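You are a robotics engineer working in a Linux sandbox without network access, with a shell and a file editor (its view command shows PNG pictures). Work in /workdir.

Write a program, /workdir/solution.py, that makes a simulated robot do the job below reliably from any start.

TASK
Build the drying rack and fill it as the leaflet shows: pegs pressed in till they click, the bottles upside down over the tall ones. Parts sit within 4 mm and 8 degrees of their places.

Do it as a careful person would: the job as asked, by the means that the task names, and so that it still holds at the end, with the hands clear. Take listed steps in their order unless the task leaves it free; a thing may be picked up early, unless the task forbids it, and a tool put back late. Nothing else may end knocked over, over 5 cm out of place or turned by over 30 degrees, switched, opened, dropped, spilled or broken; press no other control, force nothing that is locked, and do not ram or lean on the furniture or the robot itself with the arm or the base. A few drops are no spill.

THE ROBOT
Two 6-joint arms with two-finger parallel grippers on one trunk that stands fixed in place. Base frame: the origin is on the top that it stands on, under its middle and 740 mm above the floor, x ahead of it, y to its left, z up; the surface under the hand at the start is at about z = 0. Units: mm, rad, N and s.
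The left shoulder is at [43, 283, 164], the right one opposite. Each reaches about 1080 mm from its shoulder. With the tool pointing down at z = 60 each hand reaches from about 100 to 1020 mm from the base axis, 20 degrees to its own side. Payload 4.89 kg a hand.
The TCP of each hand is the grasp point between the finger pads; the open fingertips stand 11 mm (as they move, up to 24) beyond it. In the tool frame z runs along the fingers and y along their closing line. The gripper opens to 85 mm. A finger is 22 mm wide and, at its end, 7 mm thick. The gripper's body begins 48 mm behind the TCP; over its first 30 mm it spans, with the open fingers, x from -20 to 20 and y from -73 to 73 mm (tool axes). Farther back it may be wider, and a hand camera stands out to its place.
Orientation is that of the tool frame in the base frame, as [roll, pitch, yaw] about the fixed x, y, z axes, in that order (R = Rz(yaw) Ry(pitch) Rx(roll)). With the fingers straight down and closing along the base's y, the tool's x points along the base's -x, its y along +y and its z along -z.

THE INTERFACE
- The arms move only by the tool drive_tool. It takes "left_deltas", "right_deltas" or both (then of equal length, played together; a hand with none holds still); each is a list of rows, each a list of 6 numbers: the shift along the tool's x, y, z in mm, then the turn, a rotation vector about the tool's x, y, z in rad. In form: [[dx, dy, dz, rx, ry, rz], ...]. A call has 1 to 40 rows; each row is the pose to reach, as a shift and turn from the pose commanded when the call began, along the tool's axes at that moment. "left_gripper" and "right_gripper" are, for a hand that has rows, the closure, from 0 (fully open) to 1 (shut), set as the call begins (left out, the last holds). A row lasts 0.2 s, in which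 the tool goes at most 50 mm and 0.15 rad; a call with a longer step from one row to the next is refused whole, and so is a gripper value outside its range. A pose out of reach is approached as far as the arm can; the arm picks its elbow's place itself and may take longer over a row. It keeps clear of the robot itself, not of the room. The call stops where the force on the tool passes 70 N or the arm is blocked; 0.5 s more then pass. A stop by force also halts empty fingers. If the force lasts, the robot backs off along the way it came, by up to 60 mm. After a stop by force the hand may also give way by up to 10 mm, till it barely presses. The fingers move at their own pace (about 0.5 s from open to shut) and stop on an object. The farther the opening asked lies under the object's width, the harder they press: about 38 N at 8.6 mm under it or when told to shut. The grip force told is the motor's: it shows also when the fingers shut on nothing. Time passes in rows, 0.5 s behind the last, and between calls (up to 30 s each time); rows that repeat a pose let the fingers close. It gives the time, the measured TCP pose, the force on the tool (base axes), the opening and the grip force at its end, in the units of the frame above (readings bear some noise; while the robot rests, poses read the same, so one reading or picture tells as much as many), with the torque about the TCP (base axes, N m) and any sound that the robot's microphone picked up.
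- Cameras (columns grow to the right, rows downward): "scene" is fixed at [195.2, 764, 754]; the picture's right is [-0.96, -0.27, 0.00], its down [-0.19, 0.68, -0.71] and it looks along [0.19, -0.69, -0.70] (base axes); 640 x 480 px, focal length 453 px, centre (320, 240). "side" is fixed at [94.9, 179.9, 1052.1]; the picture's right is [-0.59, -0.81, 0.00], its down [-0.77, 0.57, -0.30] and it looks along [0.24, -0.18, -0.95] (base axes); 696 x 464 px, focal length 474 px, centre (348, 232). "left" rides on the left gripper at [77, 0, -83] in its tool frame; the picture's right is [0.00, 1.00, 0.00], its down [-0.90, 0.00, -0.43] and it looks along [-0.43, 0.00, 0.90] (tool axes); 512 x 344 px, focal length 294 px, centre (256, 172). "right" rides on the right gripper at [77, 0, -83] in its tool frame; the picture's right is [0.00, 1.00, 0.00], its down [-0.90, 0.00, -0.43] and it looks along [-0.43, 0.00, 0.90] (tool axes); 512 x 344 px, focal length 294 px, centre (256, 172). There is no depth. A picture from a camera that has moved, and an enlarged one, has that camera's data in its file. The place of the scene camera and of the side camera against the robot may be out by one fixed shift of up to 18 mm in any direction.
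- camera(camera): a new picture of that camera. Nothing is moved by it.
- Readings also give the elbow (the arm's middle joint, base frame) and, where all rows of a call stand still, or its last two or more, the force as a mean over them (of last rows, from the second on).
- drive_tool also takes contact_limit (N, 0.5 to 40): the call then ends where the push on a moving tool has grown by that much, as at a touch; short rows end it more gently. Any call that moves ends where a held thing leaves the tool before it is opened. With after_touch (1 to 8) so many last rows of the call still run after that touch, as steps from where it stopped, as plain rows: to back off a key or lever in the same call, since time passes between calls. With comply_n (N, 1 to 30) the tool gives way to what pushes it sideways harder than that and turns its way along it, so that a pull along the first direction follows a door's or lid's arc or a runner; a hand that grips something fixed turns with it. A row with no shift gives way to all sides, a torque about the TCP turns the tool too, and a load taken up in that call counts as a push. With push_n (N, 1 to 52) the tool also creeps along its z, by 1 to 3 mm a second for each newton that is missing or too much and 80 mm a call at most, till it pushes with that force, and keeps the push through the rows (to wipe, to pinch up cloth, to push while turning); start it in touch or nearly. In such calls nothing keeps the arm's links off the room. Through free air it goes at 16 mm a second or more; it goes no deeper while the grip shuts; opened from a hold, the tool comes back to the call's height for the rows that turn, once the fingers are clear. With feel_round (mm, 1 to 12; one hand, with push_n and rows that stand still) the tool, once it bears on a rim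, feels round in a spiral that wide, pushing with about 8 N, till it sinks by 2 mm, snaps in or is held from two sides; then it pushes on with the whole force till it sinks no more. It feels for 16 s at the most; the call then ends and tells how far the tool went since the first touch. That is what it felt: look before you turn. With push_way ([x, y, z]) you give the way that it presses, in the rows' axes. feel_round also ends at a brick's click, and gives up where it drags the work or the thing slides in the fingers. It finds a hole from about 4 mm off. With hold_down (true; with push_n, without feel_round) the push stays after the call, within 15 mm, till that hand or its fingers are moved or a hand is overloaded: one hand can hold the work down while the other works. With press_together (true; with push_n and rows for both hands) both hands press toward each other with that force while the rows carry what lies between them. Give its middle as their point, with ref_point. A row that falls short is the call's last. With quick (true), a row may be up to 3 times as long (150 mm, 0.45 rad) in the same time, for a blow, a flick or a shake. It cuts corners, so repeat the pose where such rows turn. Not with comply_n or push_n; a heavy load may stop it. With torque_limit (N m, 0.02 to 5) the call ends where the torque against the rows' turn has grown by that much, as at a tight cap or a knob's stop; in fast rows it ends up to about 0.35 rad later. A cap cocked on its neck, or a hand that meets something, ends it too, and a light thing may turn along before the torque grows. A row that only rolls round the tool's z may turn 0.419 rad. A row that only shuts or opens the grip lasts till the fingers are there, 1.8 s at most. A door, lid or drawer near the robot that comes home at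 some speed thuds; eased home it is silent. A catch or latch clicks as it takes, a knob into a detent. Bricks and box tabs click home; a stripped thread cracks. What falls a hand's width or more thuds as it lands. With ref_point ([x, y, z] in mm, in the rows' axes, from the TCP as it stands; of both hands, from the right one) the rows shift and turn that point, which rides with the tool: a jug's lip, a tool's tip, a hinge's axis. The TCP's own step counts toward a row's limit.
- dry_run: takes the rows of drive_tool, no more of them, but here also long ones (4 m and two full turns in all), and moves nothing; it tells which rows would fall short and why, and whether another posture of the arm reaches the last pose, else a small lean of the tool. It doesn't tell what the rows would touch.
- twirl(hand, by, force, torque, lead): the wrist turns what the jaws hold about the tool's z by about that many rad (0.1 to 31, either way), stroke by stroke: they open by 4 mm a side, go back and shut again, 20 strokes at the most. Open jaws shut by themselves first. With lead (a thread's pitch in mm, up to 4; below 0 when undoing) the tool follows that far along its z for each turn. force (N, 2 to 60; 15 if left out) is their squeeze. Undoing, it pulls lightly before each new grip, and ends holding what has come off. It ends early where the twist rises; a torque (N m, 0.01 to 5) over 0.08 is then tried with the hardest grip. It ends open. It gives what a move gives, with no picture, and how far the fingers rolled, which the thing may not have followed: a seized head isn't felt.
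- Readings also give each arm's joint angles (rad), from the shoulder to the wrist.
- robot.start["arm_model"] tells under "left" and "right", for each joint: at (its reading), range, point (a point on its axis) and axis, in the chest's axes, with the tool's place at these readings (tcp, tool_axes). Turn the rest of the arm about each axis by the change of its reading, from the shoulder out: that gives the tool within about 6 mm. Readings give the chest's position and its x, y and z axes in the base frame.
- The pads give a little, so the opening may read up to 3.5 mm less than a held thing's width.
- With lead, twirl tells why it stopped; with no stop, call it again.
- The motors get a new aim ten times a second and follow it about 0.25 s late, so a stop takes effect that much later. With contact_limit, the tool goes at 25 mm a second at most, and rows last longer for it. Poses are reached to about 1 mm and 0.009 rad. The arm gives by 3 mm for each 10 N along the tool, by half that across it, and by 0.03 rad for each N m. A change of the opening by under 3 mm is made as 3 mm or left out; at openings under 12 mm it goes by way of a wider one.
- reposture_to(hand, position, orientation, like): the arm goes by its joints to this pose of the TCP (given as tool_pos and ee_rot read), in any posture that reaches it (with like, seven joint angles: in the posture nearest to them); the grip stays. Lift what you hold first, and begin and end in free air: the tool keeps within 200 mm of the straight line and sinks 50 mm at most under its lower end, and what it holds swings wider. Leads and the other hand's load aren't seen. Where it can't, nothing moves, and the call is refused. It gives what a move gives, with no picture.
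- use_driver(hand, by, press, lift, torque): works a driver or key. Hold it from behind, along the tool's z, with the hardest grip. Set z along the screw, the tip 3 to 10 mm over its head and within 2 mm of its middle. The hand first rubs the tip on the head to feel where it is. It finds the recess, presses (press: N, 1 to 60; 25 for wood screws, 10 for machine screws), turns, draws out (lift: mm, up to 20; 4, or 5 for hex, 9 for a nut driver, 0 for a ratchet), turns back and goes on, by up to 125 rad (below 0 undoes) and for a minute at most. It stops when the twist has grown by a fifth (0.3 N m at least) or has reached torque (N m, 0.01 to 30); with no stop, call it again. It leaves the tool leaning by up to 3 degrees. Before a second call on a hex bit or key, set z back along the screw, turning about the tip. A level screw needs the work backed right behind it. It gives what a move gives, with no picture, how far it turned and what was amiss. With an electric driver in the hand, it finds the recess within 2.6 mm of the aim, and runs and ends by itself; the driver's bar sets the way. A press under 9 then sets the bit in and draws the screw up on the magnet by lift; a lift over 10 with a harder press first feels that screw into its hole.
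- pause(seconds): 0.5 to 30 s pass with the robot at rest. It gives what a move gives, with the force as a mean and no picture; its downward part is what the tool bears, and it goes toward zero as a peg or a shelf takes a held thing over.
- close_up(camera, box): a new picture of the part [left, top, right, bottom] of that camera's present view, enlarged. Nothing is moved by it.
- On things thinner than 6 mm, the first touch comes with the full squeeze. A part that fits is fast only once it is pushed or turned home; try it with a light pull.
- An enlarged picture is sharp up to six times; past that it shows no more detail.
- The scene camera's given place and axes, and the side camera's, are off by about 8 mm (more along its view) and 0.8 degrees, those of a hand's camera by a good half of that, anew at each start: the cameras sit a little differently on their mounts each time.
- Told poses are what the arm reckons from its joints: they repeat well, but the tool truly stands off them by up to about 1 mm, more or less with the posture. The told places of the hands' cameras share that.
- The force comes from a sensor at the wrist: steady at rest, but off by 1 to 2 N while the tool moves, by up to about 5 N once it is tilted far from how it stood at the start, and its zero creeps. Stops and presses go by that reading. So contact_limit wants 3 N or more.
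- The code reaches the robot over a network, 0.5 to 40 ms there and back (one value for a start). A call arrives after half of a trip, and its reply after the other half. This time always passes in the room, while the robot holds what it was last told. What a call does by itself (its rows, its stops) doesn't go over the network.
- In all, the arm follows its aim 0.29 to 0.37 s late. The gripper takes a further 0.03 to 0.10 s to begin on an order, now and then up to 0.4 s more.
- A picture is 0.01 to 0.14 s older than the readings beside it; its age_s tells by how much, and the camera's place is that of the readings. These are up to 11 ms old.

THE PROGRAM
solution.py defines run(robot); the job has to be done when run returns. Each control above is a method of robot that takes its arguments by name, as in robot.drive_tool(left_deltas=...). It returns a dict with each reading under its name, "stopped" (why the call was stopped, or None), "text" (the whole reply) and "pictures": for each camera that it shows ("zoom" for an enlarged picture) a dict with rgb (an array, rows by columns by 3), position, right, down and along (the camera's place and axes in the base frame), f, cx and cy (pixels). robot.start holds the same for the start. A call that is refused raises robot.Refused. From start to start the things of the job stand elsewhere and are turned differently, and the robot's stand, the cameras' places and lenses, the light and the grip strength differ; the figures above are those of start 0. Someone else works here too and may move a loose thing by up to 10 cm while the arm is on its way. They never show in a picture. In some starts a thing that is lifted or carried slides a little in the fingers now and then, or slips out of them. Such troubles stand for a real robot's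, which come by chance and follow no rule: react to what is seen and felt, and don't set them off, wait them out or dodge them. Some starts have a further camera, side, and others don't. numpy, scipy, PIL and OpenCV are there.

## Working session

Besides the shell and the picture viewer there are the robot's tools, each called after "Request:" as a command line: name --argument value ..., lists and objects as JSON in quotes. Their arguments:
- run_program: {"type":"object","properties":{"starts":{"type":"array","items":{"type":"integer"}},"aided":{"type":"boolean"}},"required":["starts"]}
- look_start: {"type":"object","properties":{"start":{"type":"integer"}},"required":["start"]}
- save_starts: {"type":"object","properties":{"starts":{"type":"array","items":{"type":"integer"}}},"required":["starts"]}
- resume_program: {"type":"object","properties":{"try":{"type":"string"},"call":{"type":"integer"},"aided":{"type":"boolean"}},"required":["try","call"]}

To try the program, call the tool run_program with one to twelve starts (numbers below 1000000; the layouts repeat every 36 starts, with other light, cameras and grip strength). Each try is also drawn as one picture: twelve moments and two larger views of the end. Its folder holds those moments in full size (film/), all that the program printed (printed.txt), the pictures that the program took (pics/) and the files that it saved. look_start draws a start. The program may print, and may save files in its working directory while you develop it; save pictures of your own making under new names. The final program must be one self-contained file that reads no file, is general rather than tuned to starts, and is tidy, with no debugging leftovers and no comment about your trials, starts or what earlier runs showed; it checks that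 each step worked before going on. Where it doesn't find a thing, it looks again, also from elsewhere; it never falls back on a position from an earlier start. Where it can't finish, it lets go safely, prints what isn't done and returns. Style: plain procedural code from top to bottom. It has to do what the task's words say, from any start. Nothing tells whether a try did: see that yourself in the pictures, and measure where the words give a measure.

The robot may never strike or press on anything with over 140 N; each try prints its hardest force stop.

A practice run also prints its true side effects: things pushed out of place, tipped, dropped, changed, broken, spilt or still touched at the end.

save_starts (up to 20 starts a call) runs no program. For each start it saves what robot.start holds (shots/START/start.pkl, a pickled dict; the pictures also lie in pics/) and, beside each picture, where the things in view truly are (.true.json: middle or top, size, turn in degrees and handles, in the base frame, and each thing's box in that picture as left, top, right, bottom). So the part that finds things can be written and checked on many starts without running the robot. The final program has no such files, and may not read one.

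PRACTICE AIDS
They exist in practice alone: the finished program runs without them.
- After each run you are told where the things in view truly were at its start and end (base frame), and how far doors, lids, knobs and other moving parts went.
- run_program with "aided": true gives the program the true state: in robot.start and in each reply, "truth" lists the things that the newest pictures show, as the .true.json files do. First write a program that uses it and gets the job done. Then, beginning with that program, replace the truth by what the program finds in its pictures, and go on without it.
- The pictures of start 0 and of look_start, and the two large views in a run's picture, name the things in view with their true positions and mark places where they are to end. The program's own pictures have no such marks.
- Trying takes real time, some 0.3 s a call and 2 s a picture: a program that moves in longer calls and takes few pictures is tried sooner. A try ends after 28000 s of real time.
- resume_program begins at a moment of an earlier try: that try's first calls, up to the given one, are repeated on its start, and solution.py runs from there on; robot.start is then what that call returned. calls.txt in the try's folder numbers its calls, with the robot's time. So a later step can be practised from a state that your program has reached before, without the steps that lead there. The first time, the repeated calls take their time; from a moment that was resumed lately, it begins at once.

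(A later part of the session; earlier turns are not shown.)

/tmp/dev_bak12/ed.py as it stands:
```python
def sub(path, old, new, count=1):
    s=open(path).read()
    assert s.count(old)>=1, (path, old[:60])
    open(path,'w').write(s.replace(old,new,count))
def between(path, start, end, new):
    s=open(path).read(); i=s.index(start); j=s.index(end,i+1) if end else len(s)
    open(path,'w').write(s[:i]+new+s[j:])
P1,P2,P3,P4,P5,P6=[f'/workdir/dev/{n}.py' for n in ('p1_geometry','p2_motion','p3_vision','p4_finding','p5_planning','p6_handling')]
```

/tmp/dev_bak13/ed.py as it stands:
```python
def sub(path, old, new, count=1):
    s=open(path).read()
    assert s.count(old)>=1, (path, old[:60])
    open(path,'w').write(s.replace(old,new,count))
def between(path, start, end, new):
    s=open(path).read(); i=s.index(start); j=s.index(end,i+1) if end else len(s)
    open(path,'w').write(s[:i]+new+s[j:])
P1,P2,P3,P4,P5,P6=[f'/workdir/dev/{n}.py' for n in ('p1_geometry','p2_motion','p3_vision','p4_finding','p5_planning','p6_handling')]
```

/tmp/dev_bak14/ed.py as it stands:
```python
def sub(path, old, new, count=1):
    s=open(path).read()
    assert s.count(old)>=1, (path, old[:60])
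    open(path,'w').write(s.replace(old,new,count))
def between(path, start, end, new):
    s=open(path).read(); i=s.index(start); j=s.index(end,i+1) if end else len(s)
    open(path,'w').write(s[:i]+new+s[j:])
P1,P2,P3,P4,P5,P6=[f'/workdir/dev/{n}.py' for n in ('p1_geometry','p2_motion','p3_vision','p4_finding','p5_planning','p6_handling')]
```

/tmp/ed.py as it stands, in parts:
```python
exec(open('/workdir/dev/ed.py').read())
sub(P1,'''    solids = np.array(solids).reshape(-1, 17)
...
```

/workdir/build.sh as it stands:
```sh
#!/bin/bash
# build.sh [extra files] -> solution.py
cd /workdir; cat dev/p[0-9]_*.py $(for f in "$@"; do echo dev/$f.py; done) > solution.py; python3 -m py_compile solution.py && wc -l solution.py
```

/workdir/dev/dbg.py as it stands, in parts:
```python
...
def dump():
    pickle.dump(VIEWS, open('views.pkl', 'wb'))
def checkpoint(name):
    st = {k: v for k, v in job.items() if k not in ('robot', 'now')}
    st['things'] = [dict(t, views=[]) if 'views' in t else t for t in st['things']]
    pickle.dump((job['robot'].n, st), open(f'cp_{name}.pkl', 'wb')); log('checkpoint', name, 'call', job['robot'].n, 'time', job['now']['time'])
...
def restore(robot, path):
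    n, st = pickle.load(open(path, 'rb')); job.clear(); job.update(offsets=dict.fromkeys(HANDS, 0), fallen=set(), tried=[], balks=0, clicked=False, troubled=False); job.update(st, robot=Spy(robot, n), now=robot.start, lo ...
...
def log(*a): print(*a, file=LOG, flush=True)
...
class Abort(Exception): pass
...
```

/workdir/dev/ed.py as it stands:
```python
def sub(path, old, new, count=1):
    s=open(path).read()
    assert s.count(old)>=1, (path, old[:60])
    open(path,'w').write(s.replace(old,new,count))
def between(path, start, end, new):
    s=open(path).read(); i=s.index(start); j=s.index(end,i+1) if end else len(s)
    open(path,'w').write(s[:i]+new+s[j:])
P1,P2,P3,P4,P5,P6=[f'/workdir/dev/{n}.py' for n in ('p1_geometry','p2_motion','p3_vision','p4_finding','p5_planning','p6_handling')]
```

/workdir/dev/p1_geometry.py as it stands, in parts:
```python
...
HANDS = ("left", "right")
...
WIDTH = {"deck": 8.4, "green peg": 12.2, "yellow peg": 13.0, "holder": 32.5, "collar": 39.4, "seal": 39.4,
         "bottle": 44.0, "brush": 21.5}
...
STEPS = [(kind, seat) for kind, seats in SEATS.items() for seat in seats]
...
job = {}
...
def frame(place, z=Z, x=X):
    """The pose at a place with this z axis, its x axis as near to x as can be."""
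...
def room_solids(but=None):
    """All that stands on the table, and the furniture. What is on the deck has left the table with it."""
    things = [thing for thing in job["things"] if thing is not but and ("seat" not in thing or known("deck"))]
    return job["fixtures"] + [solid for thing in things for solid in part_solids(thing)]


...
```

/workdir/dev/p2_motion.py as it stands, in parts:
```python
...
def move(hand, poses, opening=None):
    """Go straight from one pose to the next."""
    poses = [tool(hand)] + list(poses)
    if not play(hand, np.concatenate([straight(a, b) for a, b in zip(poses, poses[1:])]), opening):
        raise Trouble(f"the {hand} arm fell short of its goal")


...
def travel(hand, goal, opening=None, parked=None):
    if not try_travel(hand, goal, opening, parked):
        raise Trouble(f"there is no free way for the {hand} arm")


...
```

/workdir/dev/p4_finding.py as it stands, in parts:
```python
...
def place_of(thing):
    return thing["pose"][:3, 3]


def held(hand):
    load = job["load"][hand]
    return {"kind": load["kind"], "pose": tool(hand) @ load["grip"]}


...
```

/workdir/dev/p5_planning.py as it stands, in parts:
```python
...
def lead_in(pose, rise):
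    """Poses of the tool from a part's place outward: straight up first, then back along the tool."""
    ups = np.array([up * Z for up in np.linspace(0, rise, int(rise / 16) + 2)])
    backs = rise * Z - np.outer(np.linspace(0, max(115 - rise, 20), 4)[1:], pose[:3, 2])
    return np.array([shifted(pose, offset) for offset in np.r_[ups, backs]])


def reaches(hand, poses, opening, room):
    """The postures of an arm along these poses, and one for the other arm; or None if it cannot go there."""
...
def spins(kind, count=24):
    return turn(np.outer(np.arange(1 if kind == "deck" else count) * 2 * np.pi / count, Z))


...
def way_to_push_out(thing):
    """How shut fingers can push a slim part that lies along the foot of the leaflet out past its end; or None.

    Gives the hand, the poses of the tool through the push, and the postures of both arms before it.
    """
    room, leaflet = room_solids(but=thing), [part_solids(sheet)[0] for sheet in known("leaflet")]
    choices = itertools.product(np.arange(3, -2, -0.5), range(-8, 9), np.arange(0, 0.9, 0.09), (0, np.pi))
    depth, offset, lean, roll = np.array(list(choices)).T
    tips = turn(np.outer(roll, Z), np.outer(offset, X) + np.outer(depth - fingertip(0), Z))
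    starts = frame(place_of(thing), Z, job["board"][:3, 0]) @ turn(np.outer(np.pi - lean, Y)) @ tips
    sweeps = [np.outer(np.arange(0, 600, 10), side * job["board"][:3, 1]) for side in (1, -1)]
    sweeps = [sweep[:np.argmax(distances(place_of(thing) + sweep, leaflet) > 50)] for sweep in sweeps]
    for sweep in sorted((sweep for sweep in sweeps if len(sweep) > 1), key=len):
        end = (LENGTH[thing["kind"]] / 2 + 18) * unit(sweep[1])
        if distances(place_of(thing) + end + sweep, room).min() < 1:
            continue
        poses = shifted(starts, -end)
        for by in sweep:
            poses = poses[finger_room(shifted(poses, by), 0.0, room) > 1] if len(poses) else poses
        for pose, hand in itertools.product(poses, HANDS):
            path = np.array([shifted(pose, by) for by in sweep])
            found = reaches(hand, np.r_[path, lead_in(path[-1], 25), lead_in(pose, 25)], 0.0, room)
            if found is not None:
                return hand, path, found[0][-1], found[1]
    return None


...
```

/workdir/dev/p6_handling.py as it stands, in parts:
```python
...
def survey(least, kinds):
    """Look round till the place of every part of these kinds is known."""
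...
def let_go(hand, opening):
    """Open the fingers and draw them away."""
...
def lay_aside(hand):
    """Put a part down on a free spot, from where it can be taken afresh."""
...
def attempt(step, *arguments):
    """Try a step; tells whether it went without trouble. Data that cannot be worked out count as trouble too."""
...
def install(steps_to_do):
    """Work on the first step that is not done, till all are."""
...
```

```bash
cd /workdir; python3 - <<'E'
exec(open('/workdir/dev/ed.py').read())
sub(P5,'''    choices = itertools.product(np.arange(3, -2, -0.5), range(-8, 9), np.arange(0, 0.9, 0.09), (0, np.pi))
    depth, offset, lean, roll = np.array(list(choices)).T
''','''    choices = np.arange(3, -2, -0.5), sorted(range(-8, 9), key=abs), np.arange(0, 0.9, 0.09), (0, np.pi)
    depth, offset, lean, roll = np.array(list(itertools.product(*choices))).T
''')
E
cat > dev/e18.py <<'E'
def stage(kind, seat, y):
    while not any(job['load'].values()): attempt(take, kind, seat)
    hand = next(h for h in HANDS if job['load'][h]); grip = job['load'][hand]['grip']
    for z in range(16, 200, 8):
        for slope, s in itertools.product((0, 0.2), (1, -1)):
            for pose in frame((job['board'][0, 3] + 196 + min(0.3 * (z - 16), 30), y, z), s * Y + slope * Z) @ spins(kind) @ np.linalg.inv(grip):
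                found = reaches(hand, lead_in(pose, 40), WIDTH[kind] + 8, room_solids())
                if found:
                    log('stage', z, pose[:3, 2]); travel(hand, found[0][-1], None, found[1]); move(hand, lead_in(pose, 40)[::-1])
                    job['lost'] = place_of(held(hand)); job['fallen'].add(kind); let_go(hand, WIDTH[kind] + 8); job['tried'] = []
                    checkpoint('staged'); return
    raise Abort('no staging')
def run(robot):
    try:
        t = robot.start['time']
        path, n, y = [entry for limit, entry in CASES if t < limit][0]
        restore(robot, f'/workdir/runs/{path}.pkl')
        stage(*STEPS[n], y)
        install(STEPS[:n + 1])
    finally:
        dump()
CASES = [(300, ('054_start612347/cp_2', 3, 130)), (700, ('054_start612347/cp_6', 7, 60)), (2000, ('054_start612347/cp_15', 16, 200))]
E
./build.sh dbg e18; grep "checkpoint \(2\|6\|15\) " runs/054_start612347/log.txt runs/054_start850044/log.txt
```

```text
2415 solution.py
runs/054_start612347/log.txt:checkpoint 2 call 249 time 253.2
runs/054_start612347/log.txt:checkpoint 6 call 482 time 592.2
runs/054_start612347/log.txt:checkpoint 15 call 868 time 1127.0
runs/054_start850044/log.txt:checkpoint 2 call 247 time 249.4
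runs/054_start850044/log.txt:checkpoint 6 call 534 time 698.1
runs/054_start850044/log.txt:checkpoint 15 call 1424 time 1975.8
```

Request:
resume_program --try "054_start612347" --call 249

```text
start 612347: the program crashed; ended at 279 s after 20 calls; force stops 0; side effects: dr tall2 is still touched; picture: runs/057_start612347/film.png
truly, at the start (base frame, mm): white peg deck middle [410.0, 400.0, 24.0], turned -90.0 degrees; small blue bottle middle [414.0, -53.0, 62.0], turned 29.0 degrees; small blue bottle middle [399.0, -150.0, 62.0], turned 24.0 degrees; small blue bottle middle [478.0, -230.0, 62.0], turned -52.0 degrees; black collar middle [220.0, 380.0, 15.0], turned 79.0 degrees; orange seal middle [315.0, -50.0, 17.0], turned -90.0 degrees; black collar middle [219.0, 294.0, 15.0], turned 100.0 degrees; orange seal middle [315.0, -125.0, 17.0], turned -90.0 degrees; teal brush holder middle [277.0, -239.0, 37.0], turned -21.0 degrees; pink neck brush middle [382.0, -205.0, 70.0], turned -90.0 degrees; tall green peg middle [230.0, -40.0, 51.0], turned -90.0 degrees; tall green peg middle [230.0, -95.0, 51.0], turned -90.0 degrees; tall green peg middle [230.0, -150.0, 51.0], turned -90.0 degrees; short yellow peg middle [172.0, 558.0, 6.0], turned -70.0 degrees; short yellow peg middle [277.0, 429.0, 12.0], turned 126.0 degrees; short yellow peg middle [299.0, 507.0, 12.0], turned 120.0 degrees
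truly, at the end (base frame, mm): white peg deck middle [321.0, 132.0, 36.0], turned -90.0 degrees; small blue bottle middle [414.0, -53.0, 62.0], turned 29.0 degrees; small blue bottle middle [399.0, -150.0, 62.0], turned 24.0 degrees; small blue bottle middle [478.0, -230.0, 62.0], turned -52.0 degrees; black collar middle [220.0, 380.0, 15.0], turned 79.0 degrees; orange seal middle [315.0, -50.0, 17.0], turned -90.0 degrees; black collar middle [219.0, 294.0, 15.0], turned 100.0 degrees; orange seal middle [315.0, -125.0, 17.0], turned -90.0 degrees; teal brush holder middle [277.0, -239.0, 37.0], turned -21.0 degrees; pink neck brush middle [382.0, -205.0, 70.0], turned -90.0 degrees; tall green peg middle [361.0, 216.0, 67.0], turned -90.0 degrees; tall green peg middle [361.0, 158.0, 67.0], turned -74.0 degrees; tall green peg middle [230.0, -150.0, 166.0], turned -90.0 degrees; short yellow peg middle [172.0, 558.0, 6.0], turned -70.0 degrees; short yellow peg middle [277.0, 429.0, 12.0], turned 127.0 degrees; short yellow peg middle [299.0, 507.0, 12.0], turned 120.0 degrees
Traceback (most recent call last):
  File "solution.py", line 2411, in run
    stage(*STEPS[n], y)
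    ~~~~~^^^^^^^^^^^^^^
  File "solution.py", line 2405, in stage
    raise Abort('no staging')
<run_path>.Abort: no staging
```

```bash
cd /workdir; grep -v "detour\|fit take\|push_n" runs/057_*/log.txt | sed "s/ {'[a-z ]*': [0-9].*}$//" | cut -c1-200 | head -70
```

```text
take ['green peg', (40, -32)] #249 t253
  plan green peg [ 230.04 -148.83   51.41] z[ 0.01 -0.    1.  ] m0.94: right put lean 0 pitch 0 grip [0.  0.  6.2] open 20.2
  scan v0 right
  plan green peg [ 230.14 -147.91   51.86] z[ 0. -0.  1.] m0.93: right put lean 0 pitch 0 grip [0.  0.  6.2] open 20.2
  scan v1 right
   close right True err [-0.29 -0.47 -0.38] gap 12.9 grip 29.7 F [0.0, -0.4, 0.4]
```

```bash
cd /workdir; python3 - <<'E'
exec(open('/workdir/dev/ed.py').read())
sub('/workdir/dev/e18.py','''    while not any(job['load'].values()): attempt(take, kind, seat)
    hand = next(h for h in HANDS if job['load'][h]); grip = job['load'][hand]['grip']
''','''    global plan
    real = plan; plan = lambda thing, target: real(thing, None)
    while True:
        while not any(job['load'].values()):
            if job['lost'] is not None: survey(1, [kind])
            attempt(take, kind, seat)
            if job['troubled']: attempt(lambda: 0)
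        hand = next(h for h in HANDS if job['load'][h]); grip = job['load'][hand]['grip']
        if abs(grip[2, 2]) < 0.6: break
        job['fallen'].add(kind); lay_aside(hand)
    plan = real
''')
E
./build.sh dbg e18
```

```text
2424 solution.py
```

Request:
resume_program --try "054_start612347" --call 249

```text
start 612347: the program ran to its end; ended at 591 s after 229 calls; force stops 0; side effects: none; picture: runs/058_start612347/film.png
truly, at the start (base frame, mm): white peg deck middle [410.0, 400.0, 24.0], turned -90.0 degrees; small blue bottle middle [414.0, -53.0, 62.0], turned 29.0 degrees; small blue bottle middle [399.0, -150.0, 62.0], turned 24.0 degrees; small blue bottle middle [478.0, -230.0, 62.0], turned -52.0 degrees; black collar middle [220.0, 380.0, 15.0], turned 79.0 degrees; orange seal middle [315.0, -50.0, 17.0], turned -90.0 degrees; black collar middle [219.0, 294.0, 15.0], turned 100.0 degrees; orange seal middle [315.0, -125.0, 17.0], turned -90.0 degrees; teal brush holder middle [277.0, -239.0, 37.0], turned -21.0 degrees; pink neck brush middle [382.0, -205.0, 70.0], turned -90.0 degrees; tall green peg middle [230.0, -40.0, 51.0], turned -90.0 degrees; tall green peg middle [230.0, -95.0, 51.0], turned -90.0 degrees; tall green peg middle [230.0, -150.0, 51.0], turned -90.0 degrees; short yellow peg middle [172.0, 558.0, 6.0], turned -70.0 degrees; short yellow peg middle [277.0, 429.0, 12.0], turned 126.0 degrees; short yellow peg middle [299.0, 507.0, 12.0], turned 120.0 degrees
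truly, at the end (base frame, mm): white peg deck middle [322.0, 132.0, 36.0], turned -90.0 degrees; small blue bottle middle [414.0, -53.0, 62.0], turned 29.0 degrees; small blue bottle middle [399.0, -150.0, 62.0], turned 24.0 degrees; black collar middle [220.0, 380.0, 15.0], turned 79.0 degrees; orange seal middle [315.0, -50.0, 17.0], turned -90.0 degrees; black collar middle [219.0, 294.0, 15.0], turned 100.0 degrees; orange seal middle [315.0, -125.0, 17.0], turned -90.0 degrees; teal brush holder middle [277.0, -239.0, 37.0], turned -21.0 degrees; pink neck brush middle [382.0, -205.0, 70.0], turned -90.0 degrees; tall green peg middle [361.0, 216.0, 67.0], turned -90.0 degrees; tall green peg middle [362.0, 158.0, 67.0], turned -74.0 degrees; tall green peg middle [362.0, 100.0, 67.0], turned -95.0 degrees; short yellow peg middle [172.0, 558.0, 6.0], turned -70.0 degrees; short yellow peg middle [277.0, 429.0, 12.0], turned 127.0 degrees; short yellow peg middle [299.0, 507.0, 12.0], turned 120.0 degrees; short yellow peg middle [223.0, 102.0, 12.0], turned 5.0 degrees
Trouble: the green peg had to be pushed out from the foot of the leaflet.
Trouble: the green peg had to be pushed out from the foot of the leaflet.
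Trouble: the green peg had to be pushed out from the foot of the leaflet.
Trouble: the green peg had to be pushed out from the foot of the leaflet.
Trouble: the green peg had to be pushed out from the foot of the leaflet.
```

```bash
cd /workdir; grep -v "detour\|fit take\|push_n" runs/058_*/log.txt | sed "s/ {'[a-z ]*': [0-9].*}$//" | cut -c1-200 | head -70
```

```text
take ['green peg', (40, -32)] #249 t253
  plan green peg [ 230.04 -148.83   51.41] z[ 0.01 -0.    1.  ] m0.94: right lay aside lean 0 pitch 0 grip [0.  0.  6.2] open 20.2
  scan v0 right
  plan green peg [ 230.16 -147.93   51.81] z[ 0. -0.  1.] m0.93: right lay aside lean 0 pitch 0 grip [0.  0.  6.2] open 20.2
  scan v1 right
   close right True err [-0.51  0.37 -0.65] gap 12.9 grip 29.6 F [-0.3, -0.2, 0.3]
lay_aside ['right'] #269 t279
   let go at [367.66 356.79  36.3 ] tilt 50.1 lean 50 F [-0.5, 0.2, 3.4]
survey [] #276 t303
   no way left patience 25
  scan v4 left
take ['green peg', (40, -32)] #284 t319
  plan green peg [359.49 352.05  12.1 ] z[-0.87 -0.5  -0.  ] m0.89: left lay aside lean 0 pitch 90 grip [-2.   0.  19.2] open 20.2
  scan v5 left
  plan green peg [359.69 351.96  12.1 ] z[-0.87 -0.5  -0.  ] m0.85: left lay aside lean 0 pitch 90 grip [-2.   0.  19.2] open 20.2
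  scan v6 left
   close left True err [-0.    0.3  -0.09] gap 12.5 grip 29.5 F [0.1, 0.2, 0.2]
stage 24 [ 0.71  0.   -0.71]
   let go at [517.39 129.97  23.42] tilt 90.2 lean 45 F [1.6, 0.2, 4.1]
checkpoint staged call 309 time 355.5
survey [] #309 t356
  scan v9 left
take ['green peg', (40, -32)] #314 t358
  plan green peg [519.52 130.87   6.1 ] z[-0.01  1.   -0.  ] m0.90: None
  scan v10 left
  plan green peg [519.66 130.54   6.1 ] z[-0.01  1.   -0.  ] m0.91: None
!! Trouble: the green peg had to be pushed out from the foot of the leaflet. #326
survey [] #326 t394
  scan v11 left
take ['green peg', (40, -32)] #331 t398
  plan green peg [518.3  409.04   6.1 ] z[ 0.  1. -0.] m0.91: None
  scan v12 left
  plan green peg [518.51 409.23   6.1 ] z[ 0.  1. -0.] m0.89: None
!! Trouble: the green peg had to be pushed out from the foot of the leaflet. #345
survey [] #345 t418
  scan v13 left
take ['green peg', (40, -32)] #350 t420
  plan green peg [520.26 417.66   6.1 ] z[ 0.01  1.   -0.  ] m0.92: None
  scan v14 left
  plan green peg [520.42 417.48   6.1 ] z[ 0.01  1.   -0.  ] m0.91: None
!! Trouble: the green peg had to be pushed out from the foot of the leaflet. #365
survey [] #365 t444
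  scan v15 left
take ['green peg', (40, -32)] #370 t447
  plan green peg [520.36 417.43   6.1 ] z[ 0.01  1.   -0.  ] m0.90: None
  scan v16 left
  plan green peg [520.59 417.6    6.1 ] z[ 0.01  1.   -0.  ] m0.90: None
!! Trouble: the green peg had to be pushed out from the foot of the leaflet. #381
survey [] #381 t463
  scan v17 left
take ['green peg', (40, -32)] #386 t464
  plan green peg [520.84 418.46   6.1 ] z[ 0.02  1.   -0.  ] m0.90: None
  scan v18 left
  plan green peg [521.11 418.47   6.1 ] z[ 0.02  1.   -0.  ] m0.91: None
!! Trouble: the green peg had to be pushed out from the foot of the leaflet. #400
survey [] #400 t480
  scan v19 left
take ['green peg', (40, -32)] #405 t481
  plan green peg [521.88 419.83   6.1 ] z[ 0.03  1.   -0.  ] m0.90: None
  scan v20 left
  plan green peg [521.86 419.81   6.1 ] z[ 0.03  1.   -0.  ] m0.91: left lay aside lean 0 pitch 90 grip [37.   0.  21.2] open 16.7
  scan v21 left
  plan green peg [521.97 419.52   6.1 ] z[ 0.02  1.   -0.  ] m0.90: left lay aside lean 0 pitch 90 grip [32.   0.  21.2] open 16.7
  scan v22 left
   close left True err [ 0.21 -0.46 -0.28] gap 12.5 grip 29.8 F [0.7, 1.5, 1.3]
hand_over ['left'] #431 t514
   fit find_in_hand green peg v[25, 26] [420.14  40.02 330.19] d[-0.46  0.75 -0.34] 2.3deg m0.82 s0.78 
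   close right True err [ 0.9  -0.46  0.25] gap 12.9 grip 29.7 F [-1.3, 2.9, 0.7]
put ['right', (40, -32)] #443 t537
   fit check_grip green peg v[27] [404.36  90.51 171.94] d[-0.43  0.54  1.43] 1.0deg m0.90 s0.56 
```

```bash
cd /workdir && wc -l dev/*.py && cat build.sh && df -h . | tail -1
```

```text
ctx7: dry_run probe: base keep-out only from z~30..95 (r<=105, lobes), free below -> FEET + way["rise"]=4 + 72 spins when cornered. Tray has play on the board (rotates ~1 deg): never re-anchor fixture rotation.
seal test (run 027, closing along y): depth 2.3..5 below middle, ask 24..27 all held; depth 1.2 or touching rail side -> lost
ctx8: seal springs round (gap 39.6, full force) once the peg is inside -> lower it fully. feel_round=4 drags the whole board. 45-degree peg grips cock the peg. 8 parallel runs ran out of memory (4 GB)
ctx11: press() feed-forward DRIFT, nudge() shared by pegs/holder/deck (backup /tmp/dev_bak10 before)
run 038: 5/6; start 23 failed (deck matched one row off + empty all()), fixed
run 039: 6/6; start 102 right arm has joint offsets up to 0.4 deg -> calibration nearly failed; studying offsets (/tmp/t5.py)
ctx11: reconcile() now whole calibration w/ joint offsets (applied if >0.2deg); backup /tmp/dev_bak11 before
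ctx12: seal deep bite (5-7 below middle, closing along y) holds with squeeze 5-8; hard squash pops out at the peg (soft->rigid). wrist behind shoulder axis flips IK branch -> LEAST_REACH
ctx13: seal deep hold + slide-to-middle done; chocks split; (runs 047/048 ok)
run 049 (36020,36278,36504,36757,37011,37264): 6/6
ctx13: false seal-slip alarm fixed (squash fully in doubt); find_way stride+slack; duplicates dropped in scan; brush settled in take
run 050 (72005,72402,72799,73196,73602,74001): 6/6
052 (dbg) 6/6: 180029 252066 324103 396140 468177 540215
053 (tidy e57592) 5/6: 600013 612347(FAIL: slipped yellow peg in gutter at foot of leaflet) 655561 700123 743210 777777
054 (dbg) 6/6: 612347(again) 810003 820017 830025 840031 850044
    47 dev/ba1.py
    34 dev/ba2.py
    38 dev/bench.py
    27 dev/col1.py
    28 dev/col2.py
    14 dev/col3.py
    89 dev/dbg.py
    20 dev/e1.py
    10 dev/e10.py
    32 dev/e11.py
    18 dev/e12.py
    24 dev/e13.py
     7 dev/e14.py
    34 dev/e15.py
    10 dev/e16.py
     9 dev/e17.py
    31 dev/e18.py
    40 dev/e2.py
    37 dev/e3.py
    37 dev/e4.py
    39 dev/e5.py
    43 dev/e6.py
    10 dev/e7.py
     8 dev/e8.py
    39 dev/e9.py
     8 dev/ed.py
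    35 dev/fall.py
   122 dev/kin0.py
    55 dev/off.py
   525 dev/p1_geometry.py
   116 dev/p2_motion.py
   257 dev/p3_vision.py
   309 dev/p4_finding.py
   349 dev/p5_planning.py
   748 dev/p6_handling.py
    15 dev/pegs.py
    14 dev/pix.py
    16 dev/rect.py
     6 dev/show.py
    16 dev/t1.py
    24 dev/t10.py
     7 dev/t11.py
    26 dev/t2.py
    32 dev/t3.py
    23 dev/t4.py
    34 dev/t5.py
    29 dev/t6.py
     6 dev/t7.py
    34 dev/t8.py
    15 dev/t9.py
    18 dev/vs.py
    28 dev/ypegs.py
  3592 total
#!/bin/bash
# build.sh [extra files] -> solution.py
cd /workdir; cat dev/p[0-9]_*.py $(for f in "$@"; do echo dev/$f.py; done) > solution.py; python3 -m py_compile solution.py && wc -l solution.py
/dev/vda        252G   29G   54G  35% /
```

```bash
cd /workdir && cat dev/p5_planning.py
```

```text
# ---------------------------------------------------------------- choosing how to look, grip and hand over

def viewpoint(hand, point, distance, tilt, dislike=None):
    """A posture from which a hand camera sees a point, and one for the other arm; or None.

    The line of sight is about tilt degrees off the vertical. dislike gives a cost for poses of the camera.
    """
    tilts = np.unique(np.clip(tilt + np.array([-15, 0, 15, 30]), 0, 80))
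    choices = [(lean, np.sin(np.radians(lean)) * way + np.cos(np.radians(lean)) * Z, heading)
               for lean in tilts for way in ROUND[::2 if lean else 24] for heading in ROUND[::2]]
    lenses = np.array([frame(point + distance * sight, -sight, heading) for _, sight, heading in choices])
    lenses = lenses @ turn(-0.1 * X)
    joints = inverse(hand, lenses @ np.linalg.inv(CAMERA))
    costs = effort(posture(hand), joints) + np.abs([choice[0] - tilt for choice in choices]) / 6
    costs = np.where(in_range(joints), costs + (dislike(lenses) if dislike else 0), np.inf)
    order = np.argsort(costs)[:np.isfinite(costs).sum()]
    shares, room = np.linspace(0.1, 1 - 30 / distance, 14), room_solids()
    rays = lenses[:, None, :3, 3] + shares[:, None] * (point - lenses[:, None, :3, 3])
    for parked in itertools.chain([posture(OTHER[hand])], () if job["load"][OTHER[hand]] else parkings(OTHER[hand])):
        other = other_arm(hand, parked)
        for some in np.array_split(order, len(order) // 40 + 1):
            limbs = forward(hand, joints[some])[1]
            arms = [limb_distances(rays[some], limbs[:, i]) - LIMB_RADII[i] for i in range(5)]
            some = some[(np.min(arms + [distances(rays[some], other[0])], 0) > 30 * shares).all(1)
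                        & (distances(rays[some], room + other[1]) > 0).all(1)] if len(some) else some
            if len(some):
                free = leeway(hand, joints[some], FULL_GAP, room, other, travelling=True)
                good = (free[:, :4].min(1) >= 0) & (free[:, 4] > -40)
                if good.any():
                    return joints[some[good][0]], parked
    return None


def look_from(hand, point, distance, tilt, dislike=None):
    """Turn a hand camera to a point; tells whether that could be done."""
    found = None if job["load"][hand] else viewpoint(hand, np.array(point, float), distance, tilt, dislike)
    return found is not None and try_travel(hand, found[0], FULL_GAP, found[1])


@functools.lru_cache(None)
def grips(kind):
    """Ways to hold a part: its poses in the tool frame, and for each how poor the hold is, the angle in degrees
    by which the tool is off the top of the part, and how much of the top is left free."""
    tip = fingertip(WIDTH[kind])
    if kind == "deck":
        poses = np.array([frame((0, 0, tip + height), -Z, side * Y) for height in (9, 15, 20) for side in (1, -1)])
        return poses @ turn(0 * Z, -np.mean(TAB[0]) * X), np.arange(6) // 2, np.zeros(6), np.zeros(6)
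    if kind == "seal":
        poses = np.array([frame((0, 0, tip - depth), -Z) for depth in (6.0, 2.7, 2.0, 0.0)])
        return poses, np.array([0, 6, 10, 20]), np.zeros(4), np.zeros(4)
    length, (low, high) = LENGTH[kind], SHANK[kind]
    pitches = np.array([0, 180] + [side * pitch for pitch in (15, 30, 45, 55, 65, 78, 90, 102, 115, 125, 135, 150, 165)
                                   for side in (1, -1)])
    depths = np.r_[-4:6, 7, 10, 14, 18] if RADIUS[kind] < 8 else np.r_[0:5, 6, 9, 12, 15, 18, 22]
    choices = np.array(list(itertools.product(pitches, np.arange(0, length + 1, max(length // 16, 2)), depths)), float)
    pitch, height, depth = choices.T
    axes = np.outer(np.sin(np.radians(pitch)), X) - np.outer(np.cos(np.radians(pitch)), Z)
    places = np.outer(tip - depth, Z) + (length / 2 - height)[:, None] * axes
    _, first = np.unique(np.column_stack([pitch, places]).round(), axis=0, return_index=True)
    poses = turn(np.outer(np.pi - np.radians(pitch[first]), Y), places[first])
    heights = np.arange(low + 0.25, high, 0.5)
    line = apply(poses, np.outer(heights - length / 2, Z))
    covered = (np.abs(line[..., 0]) < 10.5) & (line[..., 2] < tip - 0.7) & (line[..., 2] > tip - 36)
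    bite, middle = covered.sum(1) / 2, (covered * heights).sum(1) / np.maximum(covered.sum(1), 1)
    inside = np.where(covered, np.minimum(tip - line[..., 2], 11 - np.abs(line[..., 0])), 0).max(1)
    mean_depth = (covered * (tip - line[..., 2])).sum(1) / np.maximum(covered.sum(1), 1)
    local = np.linalg.inv(poses)
    palm = palm_room(local, WIDTH[kind], part_solids({"kind": kind, "pose": np.eye(4)}))
    free_top = length / 2 - apply(local, finger_points(WIDTH[kind])[:, :3])[..., 2].max(1)
    poor = (2.5 * np.maximum(1 - bite / min(high - low, 26), 0) + np.abs(middle - length / 2) / 60
            + 2 * np.maximum(1 - inside / min(0.7 * RADIUS[kind], 10), 0) + 2.5 * np.maximum(3 - mean_depth, 0))
    good = (bite >= LEAST_BITE[kind]) & (inside > 2.2) & (palm > 1)
    return poses[good], poor[good], np.abs(pitch[first][good]), free_top[good]


def end_grips(kind):
    """The same for ways to hold a short part by its two ends, which only serve to move it elsewhere."""
    side, offset, depth = np.array(list(itertools.product((1, -1), np.arange(-9, 10, 1.5), np.arange(6, 14.5, 0.5)))).T
    places = np.outer(offset, X) + np.outer(fingertip(LENGTH[kind]) + RADIUS[kind] - depth, Z)
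    poses = turn(np.outer(side * np.pi / 2, X), places)
    return poses, (offset / 7) ** 2 + np.abs(12.5 - depth) / 2, np.full(len(side), 90.0), np.zeros(len(side))


def width_in(kind, grip):
    """The width of a part between the pads."""
    return LENGTH[kind] if abs(grip[1, 2]) > 0.7 else WIDTH[kind]


def overhang(kind, grip):
    """How far the fingertips stand out beyond a seal that they hold."""
    return max(fingertip(WIDTH[kind]) - grip[2, 3] - LENGTH[kind] / 2, 0) if kind == "seal" else 0


def lead_in(pose, rise):
    """Poses of the tool from a part's place outward: straight up first, then back along the tool."""
    ups = np.array([up * Z for up in np.linspace(0, rise, int(rise / 16) + 2)])
    backs = rise * Z - np.outer(np.linspace(0, max(115 - rise, 20), 4)[1:], pose[:3, 2])
    return np.array([shifted(pose, offset) for offset in np.r_[ups, backs]])


def reaches(hand, poses, opening, room):
    """The postures of an arm along these poses, and one for the other arm; or None if it cannot go there."""
    joints = inverse(hand, poses)
    if in_range(joints).all() and leeway(hand, joints, opening, room).min() >= 0:
        parked = aside(hand, joints, opening)
        if parked is not None:
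            return joints, parked
    return None


def finger_room(poses, opening, solids):
    """How far the fingers at each pose are from the solids."""
    return distances(apply(poses, finger_points(opening)[:, :3]), solids).min(1)


def palm_room(poses, opening, solids):
    """The same for the rest of the gripper."""
    balls = hand_balls(opening)
    return (distances(apply(poses, balls[:, :3]), solids) - balls[:, 3]).min(1)


def spins(kind, count=24):
    return turn(np.outer(np.arange(1 if kind == "deck" else count) * 2 * np.pi / count, Z))


def ways_to_put(hand, kind, grip, target):
    """How a hand can bring a part that it holds to its place, the best way first."""
    room, poses = room_solids(), shifted(target, overhang(kind, grip) * Z) @ spins(kind) @ np.linalg.inv(grip)
    joints = inverse(hand, poses)
    for play_room in (8, 4.5):
        opening = WIDTH[kind] + play_room
        spare = finger_room(shifted(poses, 1.5 * Z), opening + 6, room)
        costs = np.where(in_range(joints), effort(posture(hand), joints) - 0.5 * np.minimum(spare, 3), np.inf)
        for index in np.argsort(costs)[:np.isfinite(costs).sum()]:
            found = reaches(hand, shifted(lead_in(poses[index], LEAD_IN[kind]), 1.0 * Z), opening, room)
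            if found is not None:
                yield {"pose": poses[index], "opening": opening, "joints": found[0], "parked": found[1]}


def tool_poses(thing, holds, room, is_cornered):
    """The poses round a loose part in which the tool comes from above and its fingertips are free.

    Gives the poses, their lean in degrees, which of the holds each is, and one number for all that are turned alike.
    """
    kind, axis = thing["kind"], thing["pose"][:3, 2]
    heading = Z if abs(axis[2]) < 0.9 else (thing["pose"] if kind == "deck" else job["board"])[:3, 0]
    count, most_lean = (72, 72) if is_cornered else (24, 62)
    poses = (frame(place_of(thing), axis, heading) @ spins(kind, count))[:, None] @ np.linalg.inv(holds)
    lean = np.degrees(np.arccos(np.clip(-poses[..., 2, 2], -1, 1)))
    spin, hold = np.nonzero((lean < most_lean) & (np.abs(poses[..., 2, 1]) < (0.3 if kind in RINGS else 0.6)))
    width, give = width_in(kind, holds[0]), 6 * (kind == "seal")
    tips = [(x, side * (width / 2 - give), fingertip(width)) for x in (-11, 11) for side in (1, -1)]
    free = distances(apply(poses[spin, hold], tips), room + FEET).min(1) >= 0
    spin, hold = spin[free], hold[free]
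    groups = spin * 1000 + np.unique(holds[:, :3, 2].round(2), axis=0, return_inverse=True)[1].ravel()[hold]
    return poses[spin, hold], lean[spin, hold], hold, groups


def spare_room(poses, opening, room):
    """How much room the open fingers have to spare at each pose; -1 where the gripper does not fit."""
    clearances = [finger_room(poses, opening, room + FEET), palm_room(poses, opening, FEET),
                  palm_room(poses, opening, room) - 3]
    return np.where(np.min(clearances, 0) < 1, -1, finger_room(shifted(poses, 3 * Z), opening + 5, room))


def uses(kind, pitch, free_top):
    """For each thing that may be done with a part once it is taken, how ill each hold is suited to that."""
    shortfall = np.maximum(1 - free_top / min(0.4 * LENGTH.get(kind, np.inf), 40), 0)
    return {"put": np.where(pitch <= MOST_PITCH[kind], (pitch / 22) ** 2, np.inf),
            "hand over": np.where(shortfall < 0.3, 4 + 5 * shortfall, np.inf),
            "lay aside": np.full(len(pitch), 30.0)}


def ways_to_take(thing, play_room, by_ends):
    """Grips on a loose part that leave the fingers room, with the hand, the use and the cost of each."""
    kind, room = thing["kind"], room_solids(but=thing)
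    holds, poor, pitch, free_top = end_grips(kind) if by_ends else grips(kind)
    is_cornered = distances(thing["pose"][None, :3, 3], FEET)[0] < 50
    poses, lean, hold, groups = tool_poses(thing, holds, room, is_cornered)
    opening = width_in(kind, holds[0]) + play_room
    cramped = (play_room < 8) + (0.4 * np.maximum(6 - finger_room(poses, opening, FEET), 0) if is_cornered else 0)
    spare, options = np.full(len(poses), np.nan), []
    for use, extra in uses(kind, pitch, free_top).items():
        costs = poor[hold] + extra[hold] + cramped + (lean / 30) ** 2 + 6 * poses[:, 2, 1] ** 2
        order = np.argsort(costs)[:np.isfinite(costs).sum()]
        for group in np.unique(groups[order]):
            members = order[groups[order] == group]
            for some in np.array_split(members, len(members) // 12 + 1):
                new = some[np.isnan(spare[some])]
                if len(new):
                    spare[new] = spare_room(poses[new], opening, room)
                total = np.where(spare[some] > -1, costs[some] - 0.3 * np.minimum(spare[some], 2), np.inf)
                if np.isfinite(total).any():
                    best = some[np.argmin(total)]
                    options.append((total.min(), use, poses[best], holds[hold[best]]))
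                    break
    ways = []
    for hand in HANDS if options else ():
        joints = inverse(hand, np.array([option[2] for option in options]))
        strains = 0.25 * effort(PARKED[0], joints) + 10 * np.maximum(0.9 - joints[:, 2], 0)
        ways += [{"cost": cost + strain, "use": use, "pose": pose, "grip": grip, "hand": hand, "opening": opening}
                 for (cost, use, pose, grip), strain, fine in zip(options, strains, in_range(joints)) if fine]
    return ways


def meeting_postures(giver, grip, path, opening, onward):
    """Postures of the giving and the taking arm from which the taker can come in along a path; or None.

    The path is in the frame of the giver's tool. Of many places, one near the taker's onward posture is chosen.
    """
    taker, random, room = OTHER[giver], job["random"], room_solids()
    places = random.uniform(*MEETING_SPACE, (5000, 3))
    poses = turn(Rotation.random(5000, random).as_rotvec(), places) @ np.linalg.inv(grip)
    mine, yours = inverse(giver, poses), inverse(taker, poses @ path[0])
    costs = np.where(in_range(mine) & in_range(yours), effort(PARKED[0], mine) + effort(onward, yours), np.inf)
    for pose in poses[np.argsort(costs)[:min(np.isfinite(costs).sum(), 40)]]:
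        mine, yours = inverse(giver, pose @ DRAWN_BACK), inverse(taker, pose @ path)
        if in_range(np.r_[mine, yours], 0.08).all():
            free = np.r_[leeway(giver, mine, opening, room, other_arm(giver, yours[0], opening)),
                         leeway(taker, yours, opening, room, other_arm(taker, mine[0], opening))]
            if free[:, 0].min() > 15 and free[:, 1:3].min() > 5 and free[:, 3].min() > 0:
                return mine[0], yours[-1]
    return None


def way_to_hand_over(giver, kind, grip, target):
    """Where and how the other hand can take a part over, so that it can then put it in; or None."""
    taker, opening = OTHER[giver], WIDTH[kind] + 10
    holds, poor, pitch, _ = [column[grips(kind)[2] <= min(MOST_PITCH[kind], 45)] for column in grips(kind)]
    relative = ((grip @ spins(kind, 8))[:, None] @ np.linalg.inv(holds)).reshape(-1, 4, 4)
    holds, crossed = np.tile(holds, (8, 1, 1)), np.abs(relative[:, 1, 1])
    order = np.argsort(np.tile(poor + (pitch / 15) ** 2, 8) + 0.5 * crossed)
    giving = gripper_solids(np.eye(4), WIDTH[kind] + 4) + gripper_solids(np.eye(4), opening)
    tried = []
    for some in np.array_split(order, len(order) // 150 + 1):
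        some = some[finger_room(relative[some], opening - 4, giving) > 2.5]
        for index in some[palm_room(relative[some], opening, giving) > 5] if len(some) else ():
            if len(tried) > 7:
                return None
            if any(np.allclose(relative[index, :3, :3], earlier, atol=0.01) for earlier in tried):
                continue
            tried.append(relative[index, :3, :3])
            put = next(ways_to_put(taker, kind, holds[index], target), None)
            postures = put and meeting_postures(giver, grip, relative[index] @ DRAWN_BACK, opening, put["joints"][-1])
            if postures:
                return {"giver": postures[0], "taker": postures[1], "grip": holds[index], "opening": opening,
                        "relative": relative[index]}
    return None


def way_to_lay_aside(hand, kind, grip):
    """How a hand can put a part down on a free piece of the board, as steadily as its grip allows; or None."""
    room, opening = room_solids(), width_in(kind, grip) + 8
    spots = apply(job["board"], [(x, y, BOARD[2][1]) for x in range(-70, 141, 15) for y in range(-350, 351, 25)])
    upright, balls = [solid for solid in room if solid[2] + solid[14] > 7], part_balls({"kind": kind})
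    clearance = distances(spots + 12 * Z, upright)
    half = np.hypot(*DECK_HALF) if kind == "deck" else LENGTH[kind] / 2 + RADIUS[kind]
    spots = spots[np.argsort(np.abs(spots[:, 1]) / 10 - np.minimum(clearance, half + 50))[:12]]
    for slope in np.radians(STEADY[kind]):
        axes = np.cos(slope) * ROUND[::2] + np.sin(slope) * Z
        parts = np.array([frame(0 * Z, axis, Z if abs(slope) < 1.5 else way) for axis, way in zip(axes, ROUND[::2])])
        poses = (parts[:, None] @ spins(kind, 24 if abs(slope) < 1.5 else 1) @ np.linalg.inv(grip)).reshape(-1, 4, 4)
        poses = poses[np.argsort(poses[:, 2, 2])[:min((poses[:, 2, 2] < -0.55).sum(), 24)]]
        height = DECK_THICKNESS if kind == "deck" else resting_height(kind, axes[0])
        for spot, pose in itertools.product(spots, poses):
            lowest = apply(pose, finger_points(opening - 8)[:, :3])[:, 2].min()
            pose = shifted(pose, spot + max(height, -lowest) * Z)
            if (distances(apply(pose @ grip, balls[:, :3]), upright) < balls[:, 3]).any():
                continue
            found = reaches(hand, shifted(lead_in(pose, 40), 2 * Z), opening, room)
            if found is not None:
                return {"pose": pose, "opening": opening, "joints": found[0], "parked": found[1]}
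    return None


def way_to_push_out(thing):
    """How shut fingers can push a slim part that lies along the foot of the leaflet out past its end; or None.

    Gives the hand, the poses of the tool through the push, and the postures of both arms before it.
    """
    room, leaflet = room_solids(but=thing), [part_solids(sheet)[0] for sheet in known("leaflet")]
    choices = np.arange(3, -2, -0.5), sorted(range(-8, 9), key=abs), np.arange(0, 0.9, 0.09), (0, np.pi)
    depth, offset, lean, roll = np.array(list(itertools.product(*choices))).T
    tips = turn(np.outer(roll, Z), np.outer(offset, X) + np.outer(depth - fingertip(0), Z))
    starts = frame(place_of(thing), Z, job["board"][:3, 0]) @ turn(np.outer(np.pi - lean, Y)) @ tips
    sweeps = [np.outer(np.arange(0, 600, 10), side * job["board"][:3, 1]) for side in (1, -1)]
    sweeps = [sweep[:np.argmax(distances(place_of(thing) + sweep, leaflet) > 50)] for sweep in sweeps]
    for sweep in sorted((sweep for sweep in sweeps if len(sweep) > 1), key=len):
        end = (LENGTH[thing["kind"]] / 2 + 18) * unit(sweep[1])
        if distances(place_of(thing) + end + sweep, room).min() < 1:
            continue
        poses = shifted(starts, -end)
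        for by in sweep:
            poses = poses[finger_room(shifted(poses, by), 0.0, room) > 1] if len(poses) else poses
        for pose, hand in itertools.product(poses, HANDS):
            path = np.array([shifted(pose, by) for by in sweep])
            found = reaches(hand, np.r_[path, lead_in(path[-1], 25), lead_in(pose, 25)], 0.0, room)
            if found is not None:
                return hand, path, found[0][-1], found[1]
    return None


def has_failed(way):
    """Whether much the same way to take a part is to blame for too many troubles."""
    return sum(tried["blame"] for tried in job["tried"] if tried["hand"] == way["hand"]
               and np.allclose(tried["pose"][:3], way["pose"][:3], atol=(0.1, 0.1, 0.1, 20))) >= 1


def can_come_in(way, kind, room):
    """Whether the arm can come in to take a part this way; if so, its rise and postures are added to the way."""
    is_cornered = distances(way["pose"][None, :3, 3], FEET)[0] < 40
    for rise in (LEAD_IN[kind], 4) if is_cornered else (LEAD_IN[kind],):
        found = reaches(way["hand"], lead_in(way["pose"], rise), way["opening"], room)
        if found is not None:
            way.update(rise=rise, joints=found[0], parked=found[1])
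            return True
    return False


def leads_on(way, thing, target):
    """Whether a part that is taken this way can then be put in, by this hand or the other."""
    kept = job["things"]
    forget(thing)
    if way["use"] == "put":
        onward = next(ways_to_put(way["hand"], thing["kind"], way["grip"], target), None)
    else:
        onward = way_to_hand_over(way["hand"], thing["kind"], way["grip"], target)
    job["things"] = kept
    return onward is not None


def plan(thing, target):
    """The best way to take a part such that it can be brought to its target, or else laid aside; or None."""
    kind, room, fallback, tries = thing["kind"], room_solids(but=thing), None, 0
    for by_ends in (False, True) if LENGTH.get(kind, FULL_GAP) < 70 else (False,):
        ways = ways_to_take(thing, 8, by_ends) + ways_to_take(thing, 4.5, by_ends)
        ways = [way for way in ways if target is not None or way["use"] == "lay aside"]
        for way in sorted(ways, key=lambda way: way["cost"]):
            is_needless = way["use"] == "hand over" and tries > 20 or way["use"] == "lay aside" and fallback
            if is_needless or has_failed(way) or not can_come_in(way, kind, room):
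                continue
            tries += way["use"] == "hand over"
            if way["use"] == "lay aside":
                fallback = way
            elif leads_on(way, thing, target):
                return way
    return fallback
```

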